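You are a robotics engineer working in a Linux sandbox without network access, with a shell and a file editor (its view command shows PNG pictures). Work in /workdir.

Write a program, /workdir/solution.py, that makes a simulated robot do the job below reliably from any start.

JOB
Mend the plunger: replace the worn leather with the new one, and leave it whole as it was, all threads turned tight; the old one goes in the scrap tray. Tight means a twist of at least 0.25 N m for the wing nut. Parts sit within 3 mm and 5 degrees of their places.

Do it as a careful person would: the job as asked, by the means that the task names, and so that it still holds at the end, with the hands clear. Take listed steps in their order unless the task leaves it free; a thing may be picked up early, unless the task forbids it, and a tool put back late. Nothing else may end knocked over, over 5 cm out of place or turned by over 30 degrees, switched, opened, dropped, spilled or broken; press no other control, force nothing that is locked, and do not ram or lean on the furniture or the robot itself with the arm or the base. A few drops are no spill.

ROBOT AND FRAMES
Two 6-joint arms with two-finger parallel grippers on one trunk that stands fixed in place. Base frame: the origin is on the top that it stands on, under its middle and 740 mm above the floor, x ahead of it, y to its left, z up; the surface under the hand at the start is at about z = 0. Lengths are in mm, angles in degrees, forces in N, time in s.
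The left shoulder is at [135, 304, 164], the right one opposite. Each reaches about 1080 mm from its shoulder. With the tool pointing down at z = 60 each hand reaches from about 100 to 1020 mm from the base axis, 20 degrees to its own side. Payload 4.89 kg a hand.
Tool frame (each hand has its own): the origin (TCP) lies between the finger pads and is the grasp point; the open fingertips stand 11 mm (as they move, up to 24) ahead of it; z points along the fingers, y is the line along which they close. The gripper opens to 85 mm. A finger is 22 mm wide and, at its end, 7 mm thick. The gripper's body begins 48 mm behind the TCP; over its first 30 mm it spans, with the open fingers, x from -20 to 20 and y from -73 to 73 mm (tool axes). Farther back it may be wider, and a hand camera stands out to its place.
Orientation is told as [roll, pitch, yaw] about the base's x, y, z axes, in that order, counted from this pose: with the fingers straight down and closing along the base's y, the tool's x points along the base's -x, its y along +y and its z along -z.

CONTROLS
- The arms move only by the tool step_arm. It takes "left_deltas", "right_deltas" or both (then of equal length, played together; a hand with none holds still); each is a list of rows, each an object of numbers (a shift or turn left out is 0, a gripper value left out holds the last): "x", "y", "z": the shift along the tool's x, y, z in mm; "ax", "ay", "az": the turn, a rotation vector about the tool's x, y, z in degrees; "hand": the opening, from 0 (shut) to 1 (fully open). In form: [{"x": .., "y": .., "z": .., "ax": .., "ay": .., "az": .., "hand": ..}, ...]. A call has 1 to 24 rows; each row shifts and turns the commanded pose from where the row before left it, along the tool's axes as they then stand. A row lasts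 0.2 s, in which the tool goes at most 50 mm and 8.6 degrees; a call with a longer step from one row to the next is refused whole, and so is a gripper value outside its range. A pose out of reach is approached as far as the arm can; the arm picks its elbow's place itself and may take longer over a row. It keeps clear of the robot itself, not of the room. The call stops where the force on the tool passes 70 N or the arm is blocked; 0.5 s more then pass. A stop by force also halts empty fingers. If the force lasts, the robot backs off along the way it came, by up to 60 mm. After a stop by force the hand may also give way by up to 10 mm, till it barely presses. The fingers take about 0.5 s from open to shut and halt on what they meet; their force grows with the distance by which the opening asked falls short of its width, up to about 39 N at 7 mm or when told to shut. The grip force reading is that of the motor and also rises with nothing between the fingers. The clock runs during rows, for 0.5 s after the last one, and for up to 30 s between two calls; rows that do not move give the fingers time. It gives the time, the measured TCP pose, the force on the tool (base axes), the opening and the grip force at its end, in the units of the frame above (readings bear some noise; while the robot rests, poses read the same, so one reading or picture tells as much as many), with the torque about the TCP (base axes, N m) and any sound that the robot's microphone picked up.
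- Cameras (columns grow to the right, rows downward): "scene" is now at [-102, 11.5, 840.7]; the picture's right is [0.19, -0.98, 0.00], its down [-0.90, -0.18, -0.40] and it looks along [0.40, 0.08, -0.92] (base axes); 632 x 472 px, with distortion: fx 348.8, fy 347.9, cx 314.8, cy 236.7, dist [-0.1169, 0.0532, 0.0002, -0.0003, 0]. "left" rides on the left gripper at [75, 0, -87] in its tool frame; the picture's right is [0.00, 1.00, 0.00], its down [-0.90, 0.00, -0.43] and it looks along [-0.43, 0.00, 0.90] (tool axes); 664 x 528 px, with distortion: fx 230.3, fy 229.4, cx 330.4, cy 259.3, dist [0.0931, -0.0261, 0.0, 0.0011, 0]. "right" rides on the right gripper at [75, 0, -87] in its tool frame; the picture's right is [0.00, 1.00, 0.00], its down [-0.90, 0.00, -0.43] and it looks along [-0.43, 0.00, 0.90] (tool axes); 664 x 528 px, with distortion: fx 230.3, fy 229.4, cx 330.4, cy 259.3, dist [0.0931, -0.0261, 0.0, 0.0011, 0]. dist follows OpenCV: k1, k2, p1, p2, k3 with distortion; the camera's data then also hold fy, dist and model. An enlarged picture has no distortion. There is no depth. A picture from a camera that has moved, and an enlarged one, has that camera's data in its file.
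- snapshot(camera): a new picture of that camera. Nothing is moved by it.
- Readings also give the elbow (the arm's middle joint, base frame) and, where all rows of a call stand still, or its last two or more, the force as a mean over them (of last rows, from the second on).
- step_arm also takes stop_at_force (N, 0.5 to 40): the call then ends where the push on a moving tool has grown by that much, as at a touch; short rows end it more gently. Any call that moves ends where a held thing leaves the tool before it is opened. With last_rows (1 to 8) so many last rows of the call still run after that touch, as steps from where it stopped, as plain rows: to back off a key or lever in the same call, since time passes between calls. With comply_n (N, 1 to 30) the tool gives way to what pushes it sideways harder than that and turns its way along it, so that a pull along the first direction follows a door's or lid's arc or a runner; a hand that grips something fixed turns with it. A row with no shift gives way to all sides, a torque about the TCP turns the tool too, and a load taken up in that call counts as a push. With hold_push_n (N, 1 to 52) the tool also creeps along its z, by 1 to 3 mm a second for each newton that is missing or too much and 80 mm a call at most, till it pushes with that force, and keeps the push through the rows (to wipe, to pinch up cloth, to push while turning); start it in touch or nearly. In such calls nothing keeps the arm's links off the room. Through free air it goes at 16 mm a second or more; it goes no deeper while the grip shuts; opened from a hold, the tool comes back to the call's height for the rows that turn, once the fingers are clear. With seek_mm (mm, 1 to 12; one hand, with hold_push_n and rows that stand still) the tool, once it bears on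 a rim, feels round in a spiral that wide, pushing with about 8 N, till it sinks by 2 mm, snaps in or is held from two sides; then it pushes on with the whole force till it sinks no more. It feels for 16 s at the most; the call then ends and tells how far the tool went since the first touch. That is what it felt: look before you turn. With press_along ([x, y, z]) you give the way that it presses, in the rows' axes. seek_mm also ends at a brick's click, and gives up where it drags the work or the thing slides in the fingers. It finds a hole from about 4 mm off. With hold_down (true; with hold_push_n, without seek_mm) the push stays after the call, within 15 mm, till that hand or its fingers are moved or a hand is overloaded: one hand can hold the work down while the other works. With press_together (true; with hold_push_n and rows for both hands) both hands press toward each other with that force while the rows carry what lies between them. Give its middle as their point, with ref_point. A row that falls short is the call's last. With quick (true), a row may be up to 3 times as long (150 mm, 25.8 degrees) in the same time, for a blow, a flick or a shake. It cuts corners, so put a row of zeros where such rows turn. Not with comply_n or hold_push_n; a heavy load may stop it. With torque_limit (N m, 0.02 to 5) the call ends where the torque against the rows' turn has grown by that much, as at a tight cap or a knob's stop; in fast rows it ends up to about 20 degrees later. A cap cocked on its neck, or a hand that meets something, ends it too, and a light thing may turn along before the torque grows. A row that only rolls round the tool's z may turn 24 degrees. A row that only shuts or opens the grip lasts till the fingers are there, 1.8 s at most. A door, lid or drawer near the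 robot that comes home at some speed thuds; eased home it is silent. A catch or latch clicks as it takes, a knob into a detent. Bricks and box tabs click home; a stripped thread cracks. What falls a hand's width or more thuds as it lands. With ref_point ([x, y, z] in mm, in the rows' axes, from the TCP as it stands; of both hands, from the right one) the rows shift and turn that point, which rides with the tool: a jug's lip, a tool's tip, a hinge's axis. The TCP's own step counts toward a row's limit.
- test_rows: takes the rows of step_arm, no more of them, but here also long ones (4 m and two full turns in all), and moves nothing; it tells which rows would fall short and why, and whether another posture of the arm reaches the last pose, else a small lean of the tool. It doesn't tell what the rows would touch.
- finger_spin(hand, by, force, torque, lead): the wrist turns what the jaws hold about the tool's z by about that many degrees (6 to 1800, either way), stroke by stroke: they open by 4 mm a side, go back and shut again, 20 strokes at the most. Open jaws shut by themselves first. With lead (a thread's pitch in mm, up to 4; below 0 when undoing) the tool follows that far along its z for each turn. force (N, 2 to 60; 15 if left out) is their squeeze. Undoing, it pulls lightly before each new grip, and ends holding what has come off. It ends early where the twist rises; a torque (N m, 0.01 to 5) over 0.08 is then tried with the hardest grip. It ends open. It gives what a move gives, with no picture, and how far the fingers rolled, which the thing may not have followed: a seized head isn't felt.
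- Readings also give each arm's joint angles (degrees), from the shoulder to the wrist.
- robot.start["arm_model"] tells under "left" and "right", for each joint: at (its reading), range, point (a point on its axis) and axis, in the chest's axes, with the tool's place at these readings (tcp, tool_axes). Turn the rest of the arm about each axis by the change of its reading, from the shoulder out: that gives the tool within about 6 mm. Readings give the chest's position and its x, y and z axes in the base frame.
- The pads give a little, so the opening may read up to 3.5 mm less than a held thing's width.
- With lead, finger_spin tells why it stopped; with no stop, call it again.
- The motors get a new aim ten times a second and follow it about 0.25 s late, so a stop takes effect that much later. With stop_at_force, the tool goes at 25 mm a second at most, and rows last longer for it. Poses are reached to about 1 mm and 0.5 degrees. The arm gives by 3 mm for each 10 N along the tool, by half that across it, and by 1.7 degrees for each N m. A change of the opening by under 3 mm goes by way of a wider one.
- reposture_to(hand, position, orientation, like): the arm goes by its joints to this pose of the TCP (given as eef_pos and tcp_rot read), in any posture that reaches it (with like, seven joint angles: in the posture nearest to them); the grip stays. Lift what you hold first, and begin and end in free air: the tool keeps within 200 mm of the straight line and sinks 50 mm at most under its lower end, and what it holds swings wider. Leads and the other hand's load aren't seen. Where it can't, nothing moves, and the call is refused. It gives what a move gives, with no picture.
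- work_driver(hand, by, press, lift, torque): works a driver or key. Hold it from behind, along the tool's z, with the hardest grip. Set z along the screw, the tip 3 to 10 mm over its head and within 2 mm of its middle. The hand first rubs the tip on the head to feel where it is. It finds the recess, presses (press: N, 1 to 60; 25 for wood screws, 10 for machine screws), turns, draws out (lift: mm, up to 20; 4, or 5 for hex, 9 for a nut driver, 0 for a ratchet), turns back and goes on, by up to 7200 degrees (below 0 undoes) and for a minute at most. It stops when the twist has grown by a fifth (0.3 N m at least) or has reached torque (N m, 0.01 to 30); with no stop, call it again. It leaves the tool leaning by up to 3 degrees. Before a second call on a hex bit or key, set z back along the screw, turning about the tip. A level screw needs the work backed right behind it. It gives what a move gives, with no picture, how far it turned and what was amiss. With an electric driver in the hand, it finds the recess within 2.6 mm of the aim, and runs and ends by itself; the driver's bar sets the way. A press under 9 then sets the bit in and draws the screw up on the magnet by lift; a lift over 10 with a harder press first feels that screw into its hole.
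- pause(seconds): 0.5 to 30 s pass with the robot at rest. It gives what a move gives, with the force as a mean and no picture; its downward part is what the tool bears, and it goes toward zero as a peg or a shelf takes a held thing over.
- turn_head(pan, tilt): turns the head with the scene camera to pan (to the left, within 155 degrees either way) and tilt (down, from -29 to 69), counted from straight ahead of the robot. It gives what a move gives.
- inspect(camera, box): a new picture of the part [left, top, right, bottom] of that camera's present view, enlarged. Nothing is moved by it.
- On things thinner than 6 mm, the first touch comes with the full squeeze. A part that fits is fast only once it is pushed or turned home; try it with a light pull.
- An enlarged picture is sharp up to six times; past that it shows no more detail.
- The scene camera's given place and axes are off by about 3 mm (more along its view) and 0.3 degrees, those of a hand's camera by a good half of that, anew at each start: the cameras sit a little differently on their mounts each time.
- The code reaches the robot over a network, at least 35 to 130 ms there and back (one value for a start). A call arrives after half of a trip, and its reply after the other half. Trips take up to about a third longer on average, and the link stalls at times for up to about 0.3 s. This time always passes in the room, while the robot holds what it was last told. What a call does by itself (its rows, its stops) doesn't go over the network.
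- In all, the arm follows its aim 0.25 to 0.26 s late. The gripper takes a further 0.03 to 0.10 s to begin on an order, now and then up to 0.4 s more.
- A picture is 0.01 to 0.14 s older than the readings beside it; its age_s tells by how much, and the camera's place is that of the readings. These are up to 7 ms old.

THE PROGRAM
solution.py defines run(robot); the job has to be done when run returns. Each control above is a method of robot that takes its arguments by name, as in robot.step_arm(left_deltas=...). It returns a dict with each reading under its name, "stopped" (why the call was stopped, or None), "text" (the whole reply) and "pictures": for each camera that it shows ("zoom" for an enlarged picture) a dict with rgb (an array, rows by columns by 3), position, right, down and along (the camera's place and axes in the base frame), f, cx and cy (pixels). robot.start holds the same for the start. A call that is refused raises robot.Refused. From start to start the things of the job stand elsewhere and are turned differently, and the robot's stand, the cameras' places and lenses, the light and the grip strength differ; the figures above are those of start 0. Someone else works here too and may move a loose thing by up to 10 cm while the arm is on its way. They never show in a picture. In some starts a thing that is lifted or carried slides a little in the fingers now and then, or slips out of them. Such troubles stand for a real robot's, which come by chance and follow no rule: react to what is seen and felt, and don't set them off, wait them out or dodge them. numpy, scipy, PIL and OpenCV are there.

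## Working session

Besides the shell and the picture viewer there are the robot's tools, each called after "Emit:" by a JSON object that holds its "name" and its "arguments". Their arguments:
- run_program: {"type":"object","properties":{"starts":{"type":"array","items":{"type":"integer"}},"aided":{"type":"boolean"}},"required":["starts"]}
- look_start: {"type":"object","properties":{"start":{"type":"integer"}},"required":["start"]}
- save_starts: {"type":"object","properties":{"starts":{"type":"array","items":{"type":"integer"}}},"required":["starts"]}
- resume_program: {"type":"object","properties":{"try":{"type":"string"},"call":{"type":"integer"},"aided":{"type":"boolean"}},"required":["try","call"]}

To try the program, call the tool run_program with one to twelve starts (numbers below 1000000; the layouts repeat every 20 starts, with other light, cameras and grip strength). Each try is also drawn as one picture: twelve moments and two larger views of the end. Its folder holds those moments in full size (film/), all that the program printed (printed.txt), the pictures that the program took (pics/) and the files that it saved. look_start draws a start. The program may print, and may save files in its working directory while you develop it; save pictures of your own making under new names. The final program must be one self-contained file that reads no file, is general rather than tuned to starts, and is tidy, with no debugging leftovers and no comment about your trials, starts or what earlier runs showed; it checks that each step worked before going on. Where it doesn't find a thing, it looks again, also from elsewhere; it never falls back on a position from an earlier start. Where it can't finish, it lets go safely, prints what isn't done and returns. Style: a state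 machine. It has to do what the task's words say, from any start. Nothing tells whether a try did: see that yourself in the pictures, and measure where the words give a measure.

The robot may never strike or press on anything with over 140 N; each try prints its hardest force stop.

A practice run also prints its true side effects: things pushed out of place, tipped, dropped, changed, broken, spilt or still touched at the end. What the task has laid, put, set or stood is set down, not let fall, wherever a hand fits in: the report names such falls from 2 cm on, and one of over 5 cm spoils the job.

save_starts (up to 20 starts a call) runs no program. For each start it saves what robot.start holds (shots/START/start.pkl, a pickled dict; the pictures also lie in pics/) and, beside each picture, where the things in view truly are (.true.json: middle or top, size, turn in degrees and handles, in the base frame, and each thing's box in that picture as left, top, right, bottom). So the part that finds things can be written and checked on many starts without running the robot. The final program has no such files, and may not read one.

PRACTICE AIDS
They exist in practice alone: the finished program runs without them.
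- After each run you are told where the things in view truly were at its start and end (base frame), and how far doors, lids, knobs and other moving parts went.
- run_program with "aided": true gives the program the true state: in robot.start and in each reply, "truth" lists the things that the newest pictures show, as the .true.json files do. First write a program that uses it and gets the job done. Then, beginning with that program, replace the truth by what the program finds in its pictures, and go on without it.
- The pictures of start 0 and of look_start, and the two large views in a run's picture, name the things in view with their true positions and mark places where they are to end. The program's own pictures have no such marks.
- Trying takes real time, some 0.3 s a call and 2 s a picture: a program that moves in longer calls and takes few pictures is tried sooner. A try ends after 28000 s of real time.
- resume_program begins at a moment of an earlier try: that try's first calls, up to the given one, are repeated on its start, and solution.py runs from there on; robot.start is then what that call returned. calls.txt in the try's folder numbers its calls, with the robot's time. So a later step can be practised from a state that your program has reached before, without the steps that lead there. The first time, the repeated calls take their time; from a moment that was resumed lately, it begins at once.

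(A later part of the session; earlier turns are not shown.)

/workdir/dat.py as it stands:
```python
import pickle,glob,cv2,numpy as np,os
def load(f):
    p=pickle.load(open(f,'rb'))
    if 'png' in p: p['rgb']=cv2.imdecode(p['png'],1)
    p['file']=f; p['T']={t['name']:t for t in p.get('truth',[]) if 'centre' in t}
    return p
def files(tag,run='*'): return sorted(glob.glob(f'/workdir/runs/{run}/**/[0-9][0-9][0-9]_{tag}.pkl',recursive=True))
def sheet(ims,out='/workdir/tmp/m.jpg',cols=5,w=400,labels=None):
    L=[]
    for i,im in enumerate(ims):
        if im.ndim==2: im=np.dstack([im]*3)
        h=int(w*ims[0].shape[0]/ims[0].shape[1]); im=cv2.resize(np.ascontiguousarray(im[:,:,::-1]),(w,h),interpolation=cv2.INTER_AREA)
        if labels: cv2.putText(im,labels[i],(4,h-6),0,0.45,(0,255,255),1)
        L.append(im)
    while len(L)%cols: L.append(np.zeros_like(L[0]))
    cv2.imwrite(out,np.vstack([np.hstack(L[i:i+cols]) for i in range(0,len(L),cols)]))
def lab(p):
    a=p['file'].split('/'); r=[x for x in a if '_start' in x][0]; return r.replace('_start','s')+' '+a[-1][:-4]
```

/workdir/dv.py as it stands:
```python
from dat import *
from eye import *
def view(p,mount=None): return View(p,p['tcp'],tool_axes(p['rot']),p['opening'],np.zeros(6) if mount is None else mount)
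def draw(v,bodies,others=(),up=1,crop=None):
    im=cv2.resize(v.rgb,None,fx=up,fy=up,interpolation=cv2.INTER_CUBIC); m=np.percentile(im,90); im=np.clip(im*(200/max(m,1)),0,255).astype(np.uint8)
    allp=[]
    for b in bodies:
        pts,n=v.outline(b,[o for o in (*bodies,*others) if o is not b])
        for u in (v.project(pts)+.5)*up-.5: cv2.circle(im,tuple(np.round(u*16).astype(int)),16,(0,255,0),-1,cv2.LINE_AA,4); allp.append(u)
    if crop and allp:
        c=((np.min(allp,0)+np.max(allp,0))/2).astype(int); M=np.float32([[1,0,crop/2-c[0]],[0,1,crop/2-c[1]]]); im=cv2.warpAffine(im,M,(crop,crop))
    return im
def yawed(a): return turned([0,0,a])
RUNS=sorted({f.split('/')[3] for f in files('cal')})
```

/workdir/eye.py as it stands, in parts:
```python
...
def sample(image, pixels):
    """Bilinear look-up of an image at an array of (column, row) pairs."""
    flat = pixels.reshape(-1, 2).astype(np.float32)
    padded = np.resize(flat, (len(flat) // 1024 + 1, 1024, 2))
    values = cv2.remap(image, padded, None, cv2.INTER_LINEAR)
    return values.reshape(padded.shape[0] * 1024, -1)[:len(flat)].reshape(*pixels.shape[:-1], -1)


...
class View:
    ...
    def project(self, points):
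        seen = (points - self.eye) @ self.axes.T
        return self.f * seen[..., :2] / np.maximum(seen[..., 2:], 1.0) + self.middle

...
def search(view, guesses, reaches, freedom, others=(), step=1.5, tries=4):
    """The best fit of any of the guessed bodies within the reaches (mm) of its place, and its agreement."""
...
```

Emit:
{"name": "run_program", "arguments": {"starts": [110,111,112,113,114,115,116,117,118,119], "aided": true}}

```text
start 110: the program ran to its end; ended at 18 s after 11 calls; force stops 0; side effects: none; picture: runs/012_start110/film.png
truly, at the start (base frame, mm): new leather middle [348.0, 160.0, 8.0], turned 53.0 degrees; follower middle [250.0, 50.0, 81.0], turned -90.0 degrees; wing nut middle [250.0, 50.0, 105.0], turned -90.0 degrees; worn leather middle [250.0, 50.0, 72.0], turned -90.0 degrees; scrap tray top [168.0, -121.0, 4.0], turned -88.0 degrees; leaflet middle [555.0, 122.0, 133.0], turned -106.0 degrees; pump barrel middle [612.0, 480.0, 140.0], turned -55.0 degrees
truly, at the end (base frame, mm): new leather middle [348.0, 160.0, 8.0], turned 53.0 degrees; follower middle [250.0, 50.0, 81.0], turned -90.0 degrees; wing nut middle [250.0, 50.0, 105.0], turned -90.0 degrees; worn leather middle [250.0, 50.0, 72.0], turned -90.0 degrees; scrap tray top [168.0, -121.0, 4.0], turned -88.0 degrees; scrap tray middle [168.0, -121.0, 11.0], turned -88.0 degrees; leaflet middle [555.0, 122.0, 133.0], turned -106.0 degrees

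start 111: the program ran to its end; ended at 15 s after 11 calls; force stops 0; side effects: none; picture: runs/012_start111/film.png
truly, at the start (base frame, mm): new leather middle [292.0, 185.0, 8.0], turned -87.0 degrees; follower middle [300.0, 50.0, 81.0], turned -90.0 degrees; wing nut middle [300.0, 50.0, 105.0], turned -90.0 degrees; worn leather middle [300.0, 50.0, 72.0], turned -90.0 degrees; scrap tray top [341.0, -209.0, 4.0], turned -85.0 degrees; leaflet middle [612.0, -3.0, 133.0], turned -107.0 degrees; pump barrel middle [662.0, 480.0, 140.0], turned -55.0 degrees; scrap tray middle [341.0, -209.0, 11.0], turned -85.0 degrees
truly, at the end (base frame, mm): new leather middle [292.0, 185.0, 8.0], turned -87.0 degrees; follower middle [300.0, 50.0, 81.0], turned -90.0 degrees; wing nut middle [300.0, 50.0, 105.0], turned -90.0 degrees; worn leather middle [300.0, 50.0, 72.0], turned -90.0 degrees; scrap tray top [341.0, -209.0, 4.0], turned -85.0 degrees; leaflet middle [612.0, -3.0, 133.0], turned -107.0 degrees; scrap tray middle [341.0, -209.0, 11.0], turned -85.0 degrees

start 112: the program ran to its end; ended at 14 s after 11 calls; force stops 0; side effects: none; picture: runs/012_start112/film.png
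truly, at the start (base frame, mm): new leather middle [203.0, 261.0, 8.0], turned -117.0 degrees; follower middle [250.0, 150.0, 81.0], turned -90.0 degrees; wing nut middle [250.0, 150.0, 105.0], turned -90.0 degrees; worn leather middle [250.0, 150.0, 72.0], turned -90.0 degrees; scrap tray top [178.0, -15.0, 4.0], turned -112.0 degrees; leaflet middle [598.0, 115.0, 133.0], turned -82.0 degrees; pump barrel middle [612.0, 580.0, 140.0], turned -55.0 degrees; scrap tray middle [178.0, -15.0, 11.0], turned -112.0 degrees
truly, at the end (base frame, mm): new leather middle [203.0, 261.0, 8.0], turned -117.0 degrees; follower middle [250.0, 150.0, 81.0], turned -90.0 degrees; wing nut middle [250.0, 150.0, 105.0], turned -90.0 degrees; worn leather middle [250.0, 150.0, 72.0], turned -90.0 degrees; scrap tray top [178.0, -15.0, 4.0], turned -112.0 degrees; scrap tray middle [178.0, -15.0, 11.0], turned -112.0 degrees; leaflet middle [598.0, 115.0, 133.0], turned -82.0 degrees

start 113: the program ran to its end; ended at 18 s after 11 calls; force stops 0; side effects: none; picture: runs/012_start113/film.png
truly, at the start (base frame, mm): new leather middle [347.0, 54.0, 8.0], turned 77.0 degrees; follower middle [250.0, 0.0, 81.0], turned -90.0 degrees; worn leather middle [250.0, 0.0, 72.0], turned -90.0 degrees; scrap tray top [198.0, -174.0, 4.0], turned -95.0 degrees; leaflet middle [558.0, -94.0, 133.0], turned -101.0 degrees; pump barrel middle [612.0, 430.0, 140.0], turned -55.0 degrees; scrap tray middle [198.0, -174.0, 11.0], turned -95.0 degrees
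truly, at the end (base frame, mm): new leather middle [347.0, 54.0, 8.0], turned 77.0 degrees; follower middle [250.0, 0.0, 81.0], turned -90.0 degrees; wing nut middle [250.0, 0.0, 105.0], turned -90.0 degrees; worn leather middle [250.0, 0.0, 72.0], turned -90.0 degrees; scrap tray top [198.0, -174.0, 4.0], turned -95.0 degrees; scrap tray middle [198.0, -174.0, 11.0], turned -95.0 degrees; leaflet middle [558.0, -94.0, 133.0], turned -101.0 degrees; woven grip middle [93.0, -263.0, 28.0], turned -54.0 degrees

start 114: the program ran to its end; ended at 16 s after 11 calls; force stops 0; side effects: none; picture: runs/012_start114/film.png
truly, at the start (base frame, mm): new leather middle [267.0, 232.0, 8.0], turned -55.0 degrees; scrap tray top [278.0, -82.0, 4.0], turned -123.0 degrees; pump barrel middle [562.0, 480.0, 140.0], turned -55.0 degrees; leaflet middle [553.0, 86.0, 133.0], turned -75.0 degrees; scrap tray middle [278.0, -82.0, 11.0], turned -123.0 degrees
truly, at the end (base frame, mm): new leather middle [267.0, 232.0, 8.0], turned -55.0 degrees; follower middle [200.0, 50.0, 81.0], turned -90.0 degrees; wing nut middle [200.0, 50.0, 105.0], turned -90.0 degrees; worn leather middle [200.0, 50.0, 72.0], turned -90.0 degrees; scrap tray top [278.0, -82.0, 4.0], turned -123.0 degrees; scrap tray middle [278.0, -82.0, 11.0], turned -123.0 degrees; leaflet middle [553.0, 86.0, 133.0], turned -75.0 degrees

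start 115: the program ran to its end; ended at 15 s after 11 calls; force stops 0; side effects: none; picture: runs/012_start115/film.png
truly, at the start (base frame, mm): new leather middle [257.0, 363.0, 8.0], turned -87.0 degrees; follower middle [300.0, 100.0, 81.0], turned -90.0 degrees; worn leather middle [300.0, 100.0, 72.0], turned -90.0 degrees; leaflet middle [591.0, 95.0, 133.0], turned -92.0 degrees; pump barrel middle [662.0, 530.0, 140.0], turned -55.0 degrees; scrap tray middle [264.0, -52.0, 11.0], turned -117.0 degrees
truly, at the end (base frame, mm): new leather middle [257.0, 363.0, 8.0], turned -87.0 degrees; follower middle [300.0, 100.0, 81.0], turned -90.0 degrees; wing nut middle [300.0, 100.0, 105.0], turned -90.0 degrees; worn leather middle [300.0, 100.0, 72.0], turned -90.0 degrees; scrap tray top [264.0, -52.0, 4.0], turned -117.0 degrees; scrap tray middle [264.0, -52.0, 11.0], turned -117.0 degrees; leaflet middle [591.0, 95.0, 133.0], turned -92.0 degrees

start 116: the program ran to its end; ended at 15 s after 11 calls; force stops 0; side effects: none; picture: runs/012_start116/film.png
truly, at the start (base frame, mm): follower middle [250.0, 50.0, 81.0], turned -90.0 degrees; wing nut middle [250.0, 50.0, 105.0], turned -90.0 degrees; worn leather middle [250.0, 50.0, 72.0], turned -90.0 degrees; scrap tray top [274.0, -190.0, 4.0], turned -119.0 degrees; leaflet middle [502.0, 34.0, 133.0], turned -94.0 degrees; pump barrel middle [612.0, 480.0, 140.0], turned -55.0 degrees; scrap tray middle [274.0, -190.0, 11.0], turned -119.0 degrees
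truly, at the end (base frame, mm): new leather middle [128.0, 146.0, 8.0], turned -92.0 degrees; follower middle [250.0, 50.0, 81.0], turned -90.0 degrees; wing nut middle [250.0, 50.0, 105.0], turned -90.0 degrees; worn leather middle [250.0, 50.0, 72.0], turned -90.0 degrees; scrap tray top [274.0, -190.0, 4.0], turned -119.0 degrees; leaflet middle [502.0, 34.0, 133.0], turned -94.0 degrees; scrap tray middle [274.0, -190.0, 11.0], turned -119.0 degrees

start 117: the program ran to its end; ended at 18 s after 11 calls; force stops 0; side effects: none; picture: runs/012_start117/film.png
truly, at the start (base frame, mm): new leather middle [206.0, 298.0, 8.0], turned 64.0 degrees; follower middle [250.0, 50.0, 81.0], turned -90.0 degrees; wing nut middle [250.0, 50.0, 105.0], turned -90.0 degrees; worn leather middle [250.0, 50.0, 72.0], turned -90.0 degrees; scrap tray top [251.0, -228.0, 4.0], turned -70.0 degrees; pump barrel middle [612.0, 480.0, 140.0], turned -55.0 degrees; leaflet middle [508.0, -50.0, 133.0], turned -93.0 degrees
truly, at the end (base frame, mm): new leather middle [206.0, 298.0, 8.0], turned 64.0 degrees; follower middle [250.0, 50.0, 81.0], turned -90.0 degrees; wing nut middle [250.0, 50.0, 105.0], turned -90.0 degrees; worn leather middle [250.0, 50.0, 72.0], turned -90.0 degrees; scrap tray top [251.0, -228.0, 4.0], turned -70.0 degrees; leaflet middle [508.0, -50.0, 133.0], turned -93.0 degrees; scrap tray middle [251.0, -228.0, 11.0], turned -70.0 degrees

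start 118: the program ran to its end; ended at 15 s after 11 calls; force stops 0; side effects: none; picture: runs/012_start118/film.png
truly, at the start (base frame, mm): new leather middle [394.0, 193.0, 8.0], turned -51.0 degrees; follower middle [300.0, 100.0, 81.0], turned -90.0 degrees; wing nut middle [300.0, 100.0, 105.0], turned -90.0 degrees; worn leather middle [300.0, 100.0, 72.0], turned -90.0 degrees; scrap tray top [326.0, -172.0, 4.0], turned -100.0 degrees; pump barrel middle [662.0, 530.0, 140.0], turned -55.0 degrees; leaflet middle [611.0, 133.0, 133.0], turned -72.0 degrees; scrap tray middle [326.0, -172.0, 11.0], turned -100.0 degrees
truly, at the end (base frame, mm): new leather middle [394.0, 193.0, 8.0], turned -51.0 degrees; follower middle [300.0, 100.0, 81.0], turned -90.0 degrees; wing nut middle [300.0, 100.0, 105.0], turned -90.0 degrees; worn leather middle [300.0, 100.0, 72.0], turned -90.0 degrees; scrap tray top [326.0, -172.0, 4.0], turned -100.0 degrees; leaflet middle [611.0, 133.0, 133.0], turned -72.0 degrees; scrap tray middle [326.0, -172.0, 11.0], turned -100.0 degrees

start 119: the program ran to its end; ended at 17 s after 11 calls; force stops 0; side effects: none; picture: runs/012_start119/film.png
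truly, at the start (base frame, mm): new leather middle [401.0, 230.0, 8.0], turned -21.0 degrees; follower middle [300.0, 150.0, 81.0], turned -90.0 degrees; wing nut middle [300.0, 150.0, 105.0], turned -90.0 degrees; worn leather middle [300.0, 150.0, 72.0], turned -90.0 degrees; scrap tray top [252.0, -125.0, 4.0], turned -118.0 degrees; pump barrel middle [662.0, 580.0, 140.0], turned -55.0 degrees; leaflet middle [601.0, 74.0, 133.0], turned -79.0 degrees
truly, at the end (base frame, mm): new leather middle [401.0, 230.0, 8.0], turned -21.0 degrees; follower middle [300.0, 150.0, 81.0], turned -90.0 degrees; wing nut middle [300.0, 150.0, 105.0], turned -90.0 degrees; worn leather middle [300.0, 150.0, 72.0], turned -90.0 degrees; scrap tray top [252.0, -125.0, 4.0], turned -118.0 degrees; leaflet middle [601.0, 74.0, 133.0], turned -79.0 degrees; scrap tray middle [252.0, -125.0, 11.0], turned -118.0 degrees
```

```bash
cd /workdir; cat > t6.py <<'E'
from dv import *
ims=[];L=[]
for f in files('sv_shut')[:4]+files('sv_open')[:4]+files('sv_over')[:4]:
    p=load(f); ims.append(p['rgb']); L.append(lab(p)+' f%.0f %.0f %.0f'%(p['f'],p['cx'],p['cy']))
sheet(ims,cols=4,w=480,labels=L)
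E
python t6.py
```

```text
(no output)
```

View /workdir/tmp/m.jpg

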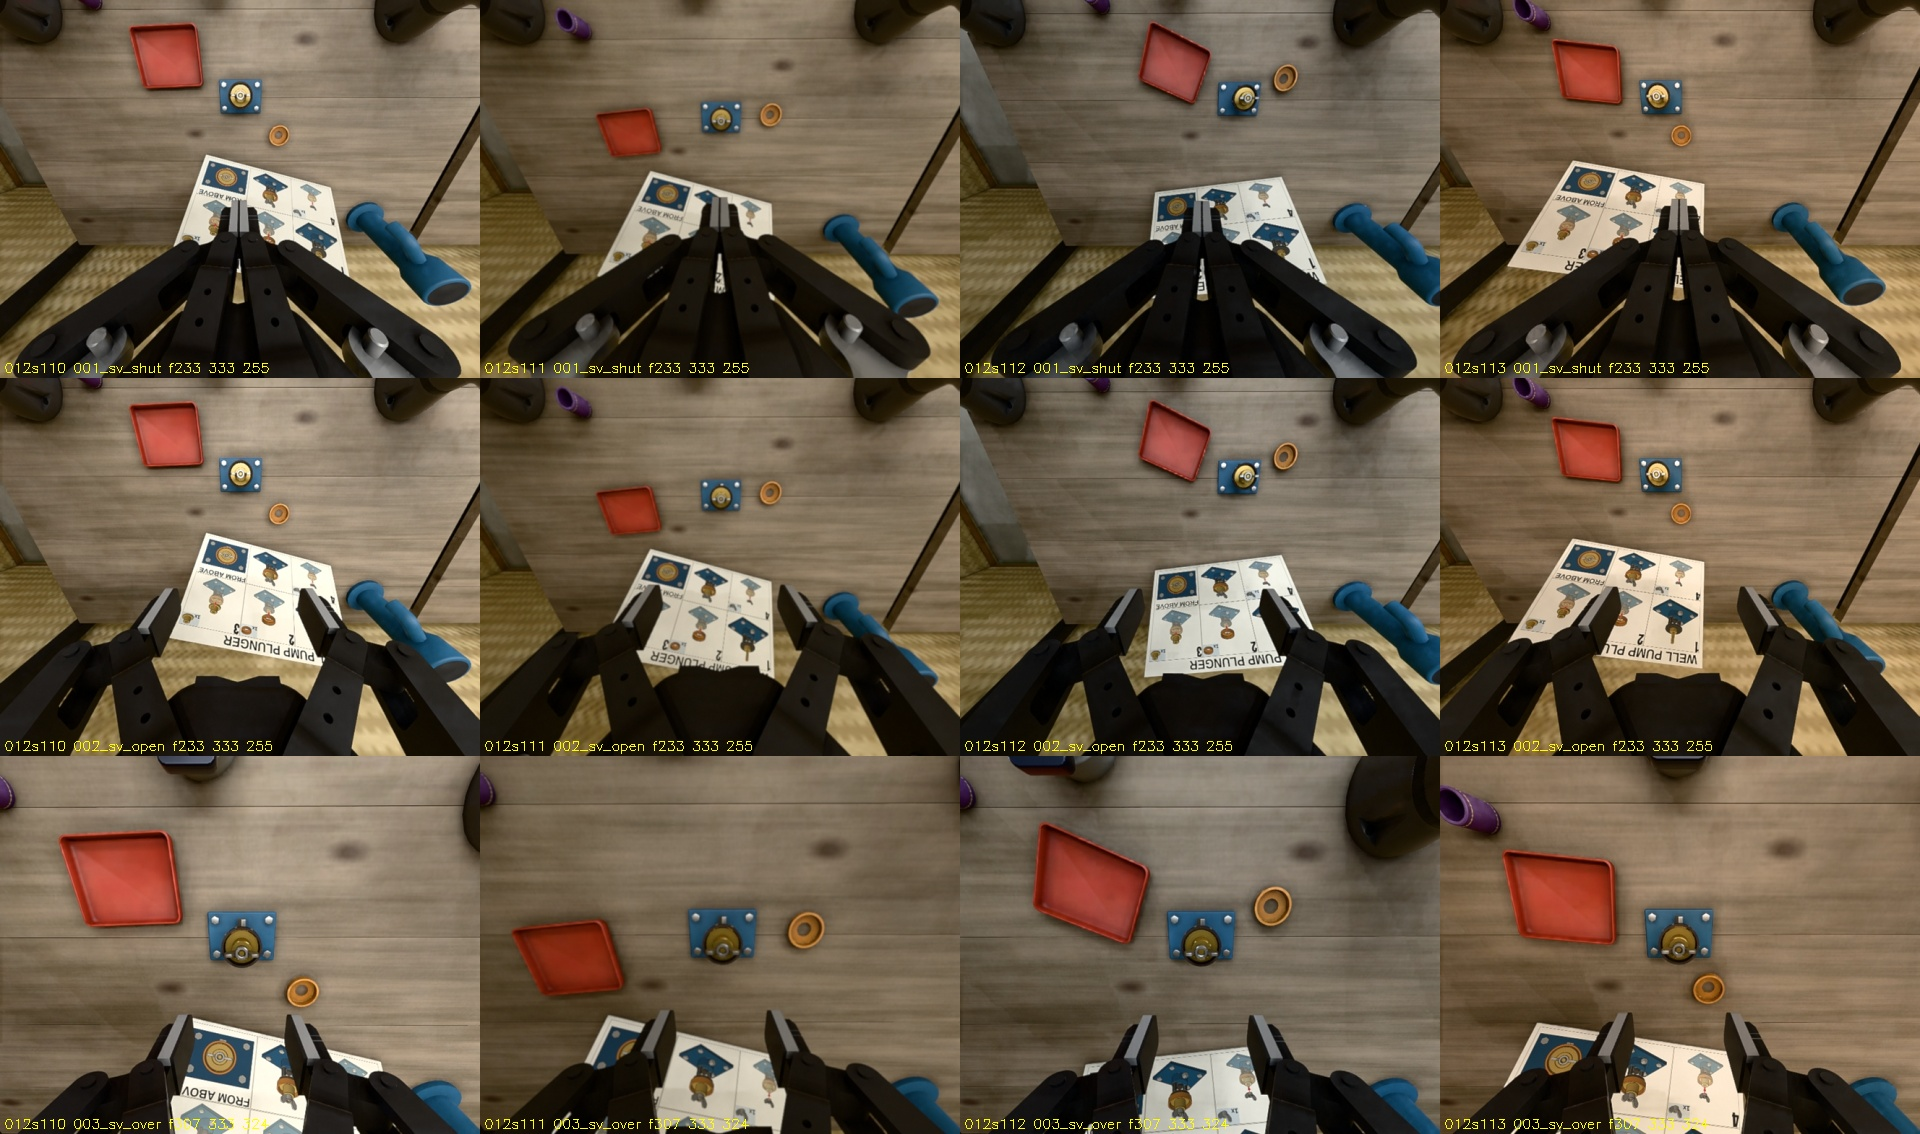

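```bash
cd /workdir; cat > plan.py <<'E'
from eye import *


def heading(angle):
    return np.array([np.cos(np.radians(angle)), np.sin(np.radians(angle))])


class Block:
    """The room that a thing takes: an upright box with rounded corners."""

    def __init__(self, middle, height, size=(0.0, 0.0), yaw=0.0, radius=0.0):
        self.middle, self.height, self.size = np.array(middle, float)[:2], height, np.array(size, float)
        self.yaw, self.radius = yaw, radius

    def gap(self, points):
        """The level distance of each point from the block, below 0 inside it."""
        beyond = abs((points[..., :2] - self.middle) @ np.array([heading(self.yaw), heading(self.yaw + 90)]).T) - self.size / 2
        return np.linalg.norm(np.maximum(beyond, 0), axis=-1) + np.minimum(beyond.max(-1), 0) - self.radius


class Plan:
    """A view redrawn from straight above on a level plane, with its colours told from the table's."""

    CELL = 2.5

    def __init__(self, view, z=0.0, wood=None, ahead=0.62):
        self.places = np.dstack(np.meshgrid(np.arange(0, 760, self.CELL), np.arange(-520, 700, self.CELL), indexing='ij'))
        points = np.dstack([self.places, np.full(self.places.shape[:2], z)])
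        pixels = view.project(points)
        rays = (points - view.eye) @ view.tool
        self.seen = ((pixels > 2) & (pixels < view.size - 3)).all(-1) & (-rays[..., 0] < ahead * rays[..., 2])
        fineness = view.f * self.CELL / (view.eye[2] - z)
        self.colour = sample(cv2.GaussianBlur(view.colour, (0, 0), max(0.5, 0.4 * fineness)), pixels)
        self.wood = np.median(self.colour[self.seen], axis=0) if wood is None else wood
        r, g, b = np.moveaxis(self.colour - self.wood, -1, 0)
        self.red = self.seen & (r - g > 0.4) & (b - g > -0.35) & (b - g < 0.45)
        self.blue = self.seen & (b - r > 0.6) & (g > r)
        self.yellow = self.seen & (g - b > 0.3) & (r - g < 0.55)
        self.foreign = self.seen & ((np.hypot(r - g, b - g) > 0.3) | (g < -1.0))

    def patches(self, mask, least_area):
        """The mask's patches, largest first, as blocks of unknown height."""
        mask = cv2.morphologyEx(mask.astype(np.uint8), cv2.MORPH_CLOSE, np.ones((3, 3), np.uint8))
        contours = cv2.findContours(mask, cv2.RETR_EXTERNAL, cv2.CHAIN_APPROX_SIMPLE)[0]
        blocks = []
        for contour in sorted(contours, key=cv2.contourArea, reverse=True):
            if cv2.contourArea(contour) * self.CELL ** 2 >= least_area:
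                middle, size, yaw = cv2.minAreaRect(self.places[contour[:, 0, 1], contour[:, 0, 0]].astype(np.float32))
                blocks.append(Block(middle, 300.0, np.sort(size)[::-1], yaw if size[0] > size[1] else yaw + 90))
        return blocks

    def best_match(self, signal, stencil, yaws):
        """The score, place and turn at which a stencil (a function of along and across, mm) matches best."""
        offsets = np.dstack(np.meshgrid(*[np.arange(-90, 91) * self.CELL] * 2, indexing='ij'))
        best = (-np.inf, None, None)
        for yaw in yaws:
            kernel = stencil(offsets @ heading(yaw), offsets @ heading(yaw + 90)).astype(np.float32)
            scores = cv2.filter2D(signal.astype(np.float32), -1, kernel / kernel[kernel > 0].sum(), borderType=cv2.BORDER_CONSTANT)
            top = np.unravel_index(scores.argmax(), scores.shape)
            if scores[top] > best[0]:
                best = (scores[top], self.places[top], yaw)
        return best

    def tray(self):
        """The red tray, even if only part of it shows."""
        signal = self.red - 1.0 * (self.seen & ~self.red)
        score, middle, yaw = self.best_match(signal, lambda u, v: (abs(u) < 76) & (abs(v) < 61), range(0, 180, 4))
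        return Block(middle, 22.0, (150, 120), yaw) if score > 0.2 else None

    def leaflet(self):
        """The standing leaflet, from its foot: a long straight step from the table up to white paper."""
        light = self.colour[..., 2]
        rise = np.zeros_like(light)
        rise[3:-2] = np.minimum(light[5:], light[4:-1]) - np.maximum(light[:-5], light[1:-4])
        signal = np.clip(rise, 0, 0.3) * (self.seen & (light > self.wood[2] - 0.2) & ~np.roll(self.foreign, 3, 0))
        score, middle, yaw = self.best_match(signal, lambda u, v: (abs(u) < 2.5) & (abs(v) < 210), range(-45, 46, 2))
        self.score = score
        return Block(middle + 100 * heading(yaw), 270.0, (200, 430), yaw) if score > 0.05 else None
E
cat > t7.py <<'E'
from dv import *
from plan import *
import time
def und(p):
    if 'dist' in p:
        K=np.array([[p['f'],0,p['cx']],[0,p['fy'],p['cy']],[0,0,1]]);K2=K.copy();K2[1,1]=p['f']
        p['rgb']=cv2.undistort(p['rgb'],K,np.array(p['dist']),None,K2)
    return p
def show(pl,blocks):
    im=np.clip((np.exp(pl.colour-pl.wood.mean()))*110,0,255).astype(np.uint8)*pl.seen[...,None].astype(np.uint8)
    im[pl.foreign]=(90,90,90);im[pl.red]=(255,0,0);im[pl.blue]=(0,0,255);im[pl.yellow]=(255,255,0)
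    for b in blocks:
        if b is not None: im[abs(b.gap(pl.places))<1.5]=(0,255,0)
    return im
if __name__=='__main__':
  ims=[];L=[]
  for f in files('sv_open')+files('survey'):
    p=und(load(f)); v=view(p); t0=time.time(); pl=Plan(v); lf=pl.leaflet(); tr=Plan(v,14).tray(); T=p['T']
    bl=[b for b in pl.patches(pl.blue,2500)]; ye=pl.patches(pl.yellow,700)
    n=heading(T['leaflet']['yaw']+90)
    print(lab(p)[:8],'%.1fs'%(time.time()-t0),'leaf %.2f'%pl.score,np.round(lf.middle-T['leaflet']['centre'][:2]),lf.yaw-T['leaflet']['yaw']-90,'tray',np.round(tr.middle-T['scrap tray']['centre'][:2]),(tr.yaw-T['scrap tray']['yaw']+90)%180-90,
      'blue',[(np.round(b.middle-T['follower']['centre'][:2]).tolist(),np.round(b.size).tolist()) for b in bl if lf.gap(b.middle)>0][:2],'ye',[(np.round(b.middle-T['new leather']['centre'][:2]).tolist(),np.round(b.size).tolist()) for b in ye if np.linalg.norm(b.middle-T['new leather']['centre'][:2])<40])
    ims.append(show(pl,[lf,tr]));L.append(lab(p)[:8])
  sheet(ims,cols=5,w=400,labels=L)
E
python t7.py
```

```text
Traceback (most recent call last):
  File "/workdir/t7.py", line 21, in <module>
    print(lab(p)[:8],'%.1fs'%(time.time()-t0),'leaf %.2f'%pl.score,np.round(lf.middle-T['leaflet']['centre'][:2]),lf.yaw-T['leaflet']['yaw']-90,'tray',np.round(tr.middle-T['scrap tray']['centre'][:2]),(tr.yaw-T['scrap tray']['yaw']+90)%180-90,
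                                                                                                                                                                          ~^^^^^^^^^^^^^^
KeyError: 'scrap tray'
```

View /workdir/tmp/m.jpg

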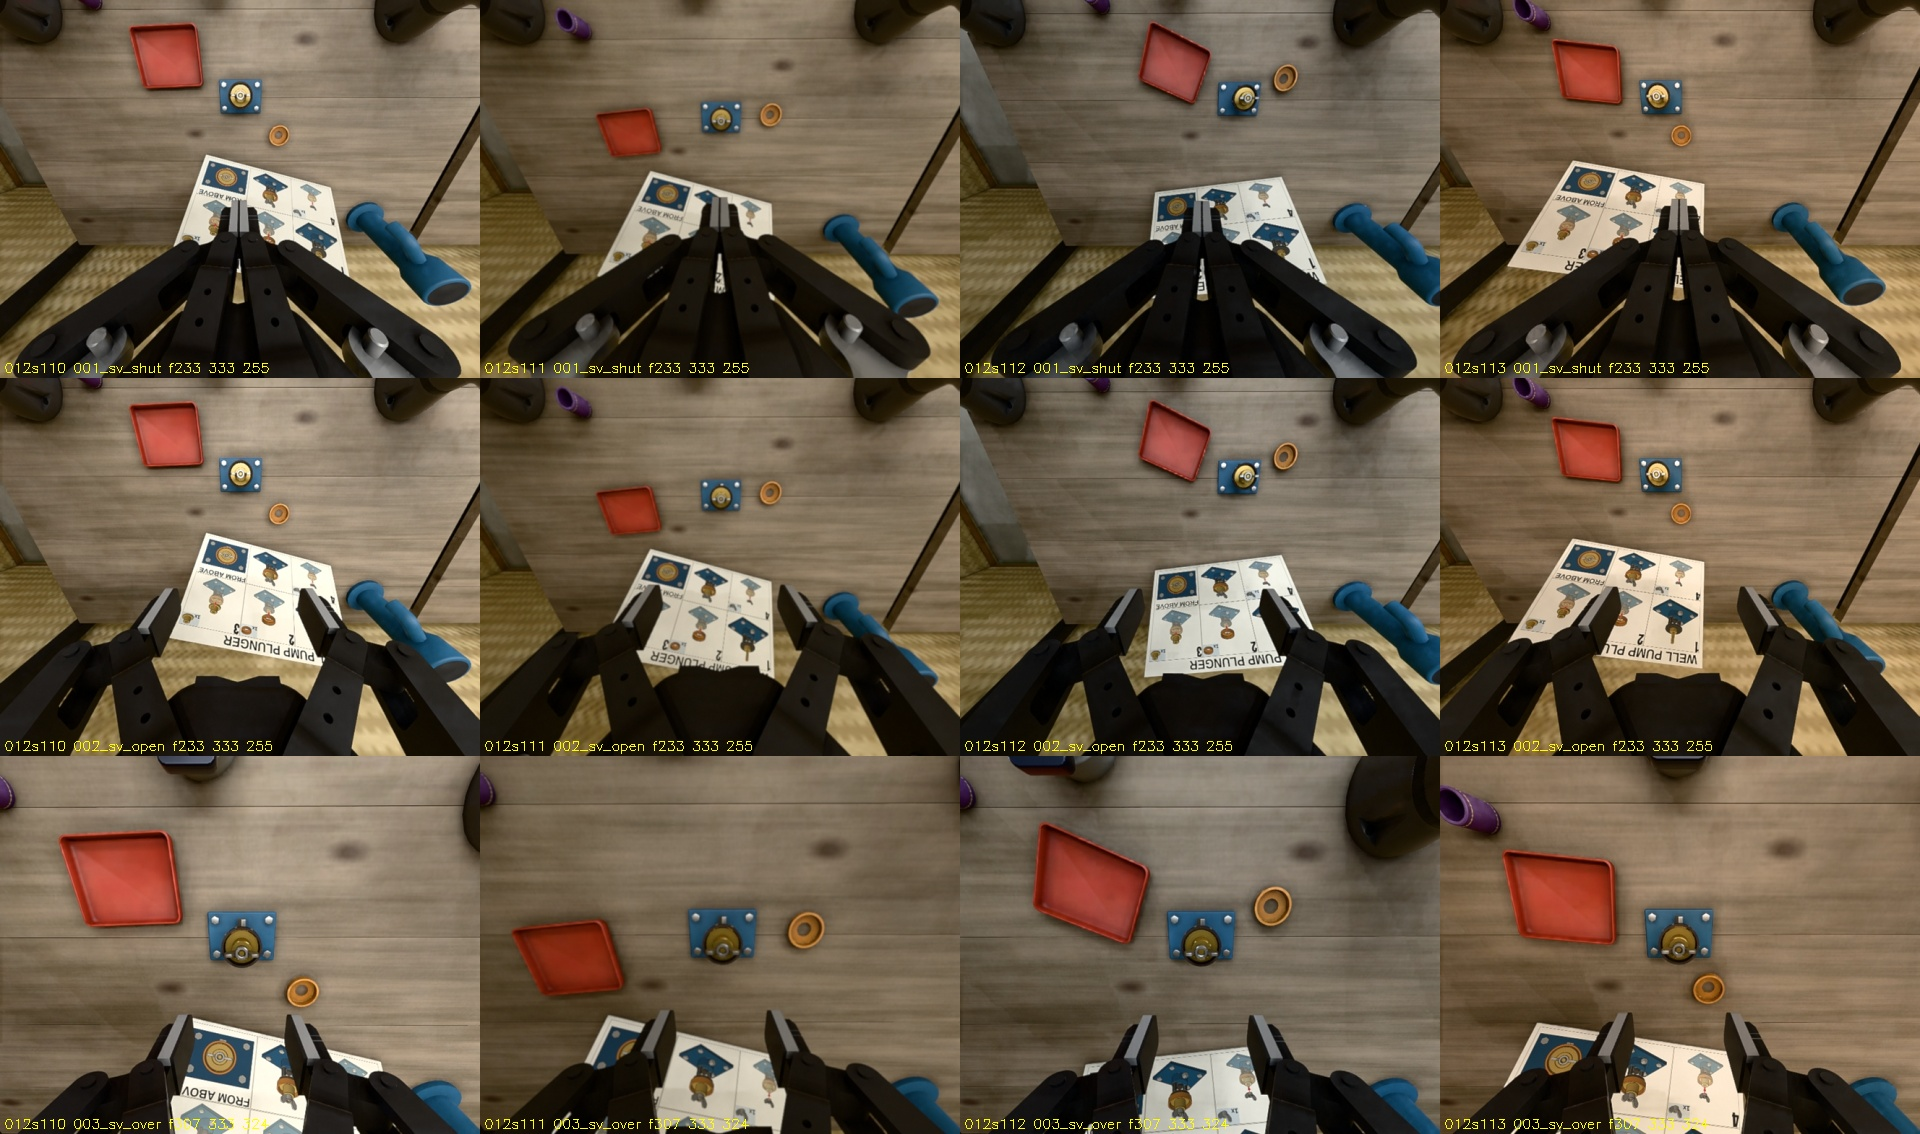

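```bash
cd /workdir; sed -i "s/T=p\['T'\]/T=p['T']; T.update({t['name']:dict(centre=t['top'],yaw=t['yaw']) for t in p['truth'] if 'top' in t and t['name'] not in T}); T.setdefault('new leather',dict(centre=[0,0]))/" t7.py; python t7.py
```

```text
012s110  1.9s leaf 0.30 [7. 2.] 1.0 tray [-3. -4.] 0.0 blue [([-1.0, -1.0], [108.0, 78.0])] ye [([2.0, 0.0], [55.0, 50.0])]
012s111  1.5s leaf 0.29 [ 1. -9.] 0.0 tray [-1.  6.] 1.0 blue [([-1.0, 0.0], [105.0, 78.0])] ye [([2.0, 1.0], [57.0, 53.0])]
012s112  1.4s leaf 0.29 [9. 7.] -1.0 tray [2. 0.] 0.0 blue [([1.0, 1.0], [108.0, 78.0])] ye [([4.0, 5.0], [58.0, 56.0])]
012s113  1.4s leaf 0.30 [  5. -10.] 0.0 tray [-3. -6.] -1.0 blue [([-1.0, -4.0], [108.0, 78.0])] ye [([3.0, -4.0], [57.0, 53.0])]
012s114  1.8s leaf 0.30 [6. 2.] 0.0 tray [-0. -3.] -1.0 blue [([-1.0, -1.0], [108.0, 78.0]), ([351.0, 458.0], [120.0, 38.0])] ye [([1.0, 3.0], [58.0, 54.0])]
012s115  1.7s leaf 0.29 [  9. -12.] 1.0 tray [ 1. -6.] 1.0 blue [([0.0, -4.0], [108.0, 80.0])] ye [([1.0, 2.0], [61.0, 53.0])]
012s116  2.2s leaf 0.28 [8. 3.] 1.0 tray [-4. -8.] -1.0 blue [([-1.0, -4.0], [107.0, 77.0])] ye [([-1.0, -1.0], [59.0, 51.0])]
012s117  1.5s leaf 0.30 [ 7. -0.] 0.0 tray [-6.  0.] -2.0 blue [([-1.0, -1.0], [107.0, 77.0])] ye [([0.0, 6.0], [58.0, 58.0])]
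012s118  1.8s leaf 0.27 [ 4. 15.] 1.0 tray [-1. -8.] 0.0 blue [([-1.0, -1.0], [108.0, 78.0])] ye [([2.0, 1.0], [58.0, 58.0])]
012s119  1.6s leaf 0.30 [7. 0.] 0.0 tray [ 0. -5.] -2.0 blue [([1.0, -1.0], [108.0, 78.0])] ye [([6.0, -1.0], [60.0, 57.0])]
010s0 00 2.0s leaf 0.20 [ 0. 65.] 0.0 tray [-2. -2.] -1.0 blue [([-1.0, -1.0], [108.0, 78.0])] ye [([0.0, 3.0], [60.0, 55.0])]
010s6 00 1.6s leaf 0.30 [ 7. 11.] -1.0 tray [2. 0.] -1.0 blue [([-1.0, 1.0], [108.0, 78.0])] ye [([-0.0, 8.0], [62.0, 55.0])]
011s1 00 1.7s leaf 0.10 [-222.  427.] 11.0 tray [-3. -4.] -1.0 blue [([-2.0, -1.0], [108.0, 80.0])] ye [([-0.0, 3.0], [55.0, 52.0])]
011s2 00 1.9s leaf 0.29 [8. 1.] -1.0 tray [-3. -6.] -3.0 blue [([0.0, -1.0], [108.0, 80.0])] ye [([0.0, 2.0], [55.0, 50.0])]
011s3 00 1.8s leaf 0.18 [-35. 138.] 1.0 tray [ 0. -5.] -1.0 blue [([-1.0, -1.0], [108.0, 78.0])] ye [([-4.0, -2.0], [74.0, 63.0])]
011s4 00 1.7s leaf 0.12 [-240.  235.] 19.0 tray [ 2. -1.] 2.0 blue [] ye [([5.0, 7.0], [64.0, 56.0])]
011s5 00 1.8s leaf 0.10 [-40.  53.] 18.0 tray [4. 0.] -1.0 blue [([1.0, 1.0], [108.0, 78.0])] ye [([4.0, 4.0], [58.0, 52.0])]Traceback (most recent call last):
  File "/workdir/t7.py", line 21, in <module>
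    print(lab(p)[:8],'%.1fs'%(time.time()-t0),'leaf %.2f'%pl.score,np.round(lf.middle-T['leaflet']['centre'][:2]),lf.yaw-T['leaflet']['yaw']-90,'tray',np.round(tr.middle-T['scrap tray']['centre'][:2]),(tr.yaw-T['scrap tray']['yaw']+90)%180-90,
                                                                                                                                                                ^^^^^^^^^
AttributeError: 'NoneType' object has no attribute 'middle'
```

```bash
cd /workdir
for d in runs/010_* runs/011_start[234589]; do echo $d; grep -E "^(more|do1[0-9]|regrip)" $d/printed.txt | python3 -c "
import sys,re
o=[]
for l in sys.stdin:
    m=re.search(r'Tz (\S+) op (\S+).* y(-?\d+)\.0 t',l); o.append(('' if l.startswith('more') else l.split()[0]+':')+m.group(3)+'/'+m.group(1)+'/'+m.group(2))
print(' '.join(o))"; done; python - <<'E'
import pickle
d=pickle.load(open('/workdir/shots/3/start.pkl','rb')); m=d['arm_model']; print(m.keys(), type(m['right'])); print(str(m['right'])[:900]); print([k for k in d])
E
```

```text
runs/010_start0
do10:-176/-0.07/17.1 -180/0.11/17.1 176/0.1/17.1 172/0.12/17.1 172/0.14/17.1 171/0.13/17.1 171/0.1/17.1 171/0.02/17.1 171/0.01/17.1 171/0.0/16.5 171/-0.02/15.8 171/0.09/15.6 169/0.13/16.0 166/0.16/16.0 162/0.17/16.0
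runs/010_start6
do10:158/-0.12/16.3 158/0.17/15.5 156/0.14/16.3 153/0.22/16.3 149/0.25/16.3 145/0.23/16.3 142/0.3/16.3 138/0.34/16.3 135/0.37/16.4 131/0.5/16.4 128/0.38/16.4 124/0.42/16.4 120/0.45/16.4 116/0.66/16.7
runs/011_start2
do10:56/0.0/16.4 do11:-10/-0.18/15.7 -14/0.15/15.9 -21/0.17/15.9 -29/0.15/15.9 -36/0.27/15.9 -44/0.29/15.9 -50/0.26/16.3 -58/0.66/16.3 -65/0.62/16.3 -72/0.81/16.8 -80/0.92/17.1 -87/1.03/17.1 -94/1.08/17.5 -101/1.23/17.9
runs/011_start3
do10:-110/0.1/15.5 do11:-177/-0.19/15.5 179/0.17/16.2 171/0.19/16.2 164/0.21/16.2 157/0.21/16.2 150/0.36/16.6 143/0.43/16.6 136/0.55/16.8 128/0.65/16.8 121/0.76/17.5 114/0.88/17.5 106/0.9/17.7 102/1.04/19.6 96/1.17/20.7
runs/011_start4
do10:-115/0.09/15.7 do11:173/-0.1/15.6 169/0.15/16.3 162/0.19/16.3 155/0.23/16.3 147/0.33/16.3 140/0.34/16.4 133/0.39/16.4 125/0.46/16.7 118/0.55/16.7 111/0.76/17.2 104/0.88/17.5 98/0.93/18.5 92/1.05/20.0 86/1.18/21.2
runs/011_start5
do10:-158/0.05/15.7 do11:22/-0.01/15.8 do12:-105/-0.18/15.5 -109/0.13/15.8 -115/0.22/15.8 -116/0.12/16.8 -116/0.19/16.8 -116/0.07/16.8 -116/-0.11/16.6 -116/0.04/15.7 -119/0.18/16.3 -126/0.23/16.3 -134/0.32/16.3 -141/0.34/16.4 -148/0.41/16.4 -155/0.55/16.4 -163/0.69/17.0 -170/0.72/17.0 -177/0.86/17.1 175/1.08/17.6 168/1.24/17.6
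runs/011_start8
do10:-125/0.11/15.6 do11:-175/-0.11/15.5 -179/0.15/15.7 173/0.12/15.7 166/0.29/15.7 159/0.37/15.7 152/0.41/16.5 144/0.51/16.5 137/0.54/16.5 130/0.78/16.9 122/0.9/17.4 115/0.86/17.4 108/1.02/17.7 100/1.15/18.1 97/1.19/20.5
runs/011_start9
do10:-115/0.07/15.4 do11:172/-0.11/15.8 169/0.12/16.2 161/0.13/16.2 154/0.28/16.2 147/0.28/16.2 139/0.36/16.3 132/0.51/16.3 125/0.54/16.9 118/0.56/16.9 110/0.77/17.1 103/0.77/17.1 95/1.03/17.7 91/1.1/19.3 85/1.02/21.4
dict_keys(['left', 'right']) <class 'dict'>
{'at': [8.54, -1.19, 0.0, 91.32, 90.13, 90.0, 8.54], 'range': [[-170.0, 170.0], [-95.0, 112.0], [0.0, 0.0], [2.0, 164.0], [-66.0, 273.0], [-170.0, 170.0], [-175.0, 175.0]], 'point': [[60.0, -420.0, 0.0], [39.5, -283.5, 0.0], [39.5, -283.5, 0.0], [50.2, -414.4, 424.9], [437.9, -356.2, 424.1], [419.0, -230.6, 424.1], [517.9, -215.7, 324.1]], 'axis': [[0.0, 0.0, 1.0], [-0.1485, 0.9889, 0.0], [0.0, 0.0, 0.0], [-0.1485, 0.9889, 0.0], [0.1485, -0.9889, 0.0], [-0.9889, -0.1485, 0.0], [0.0, 0.0, -1.0]], 'slides': [False, False, False, False, False, False, False], 'tcp': [517.9, -215.7, 182.0], 'tool_axes': [[-1.0, 0.0, 0.0], [0.0, 1.0, 0.0], [0.0, 0.0, -1.0]]}
['stopped', 'text', 'time_s', 'left_eef_pos', 'left_tcp_rot', 'left_wrist_force', 'left_wrist_torque', 'left_opening', 'left_grasp_force', 'left_joint angles', 'left_elbow', 'right_eef_pos', 'right_tcp_rot', 'right_wrist_force', 'right_wrist_torque', 'right_opening', 'right_grasp_force', 'right_joint angles', 'right_elbow', 'chest position', 'chest axes', 'pictures', 'arm_model']
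```

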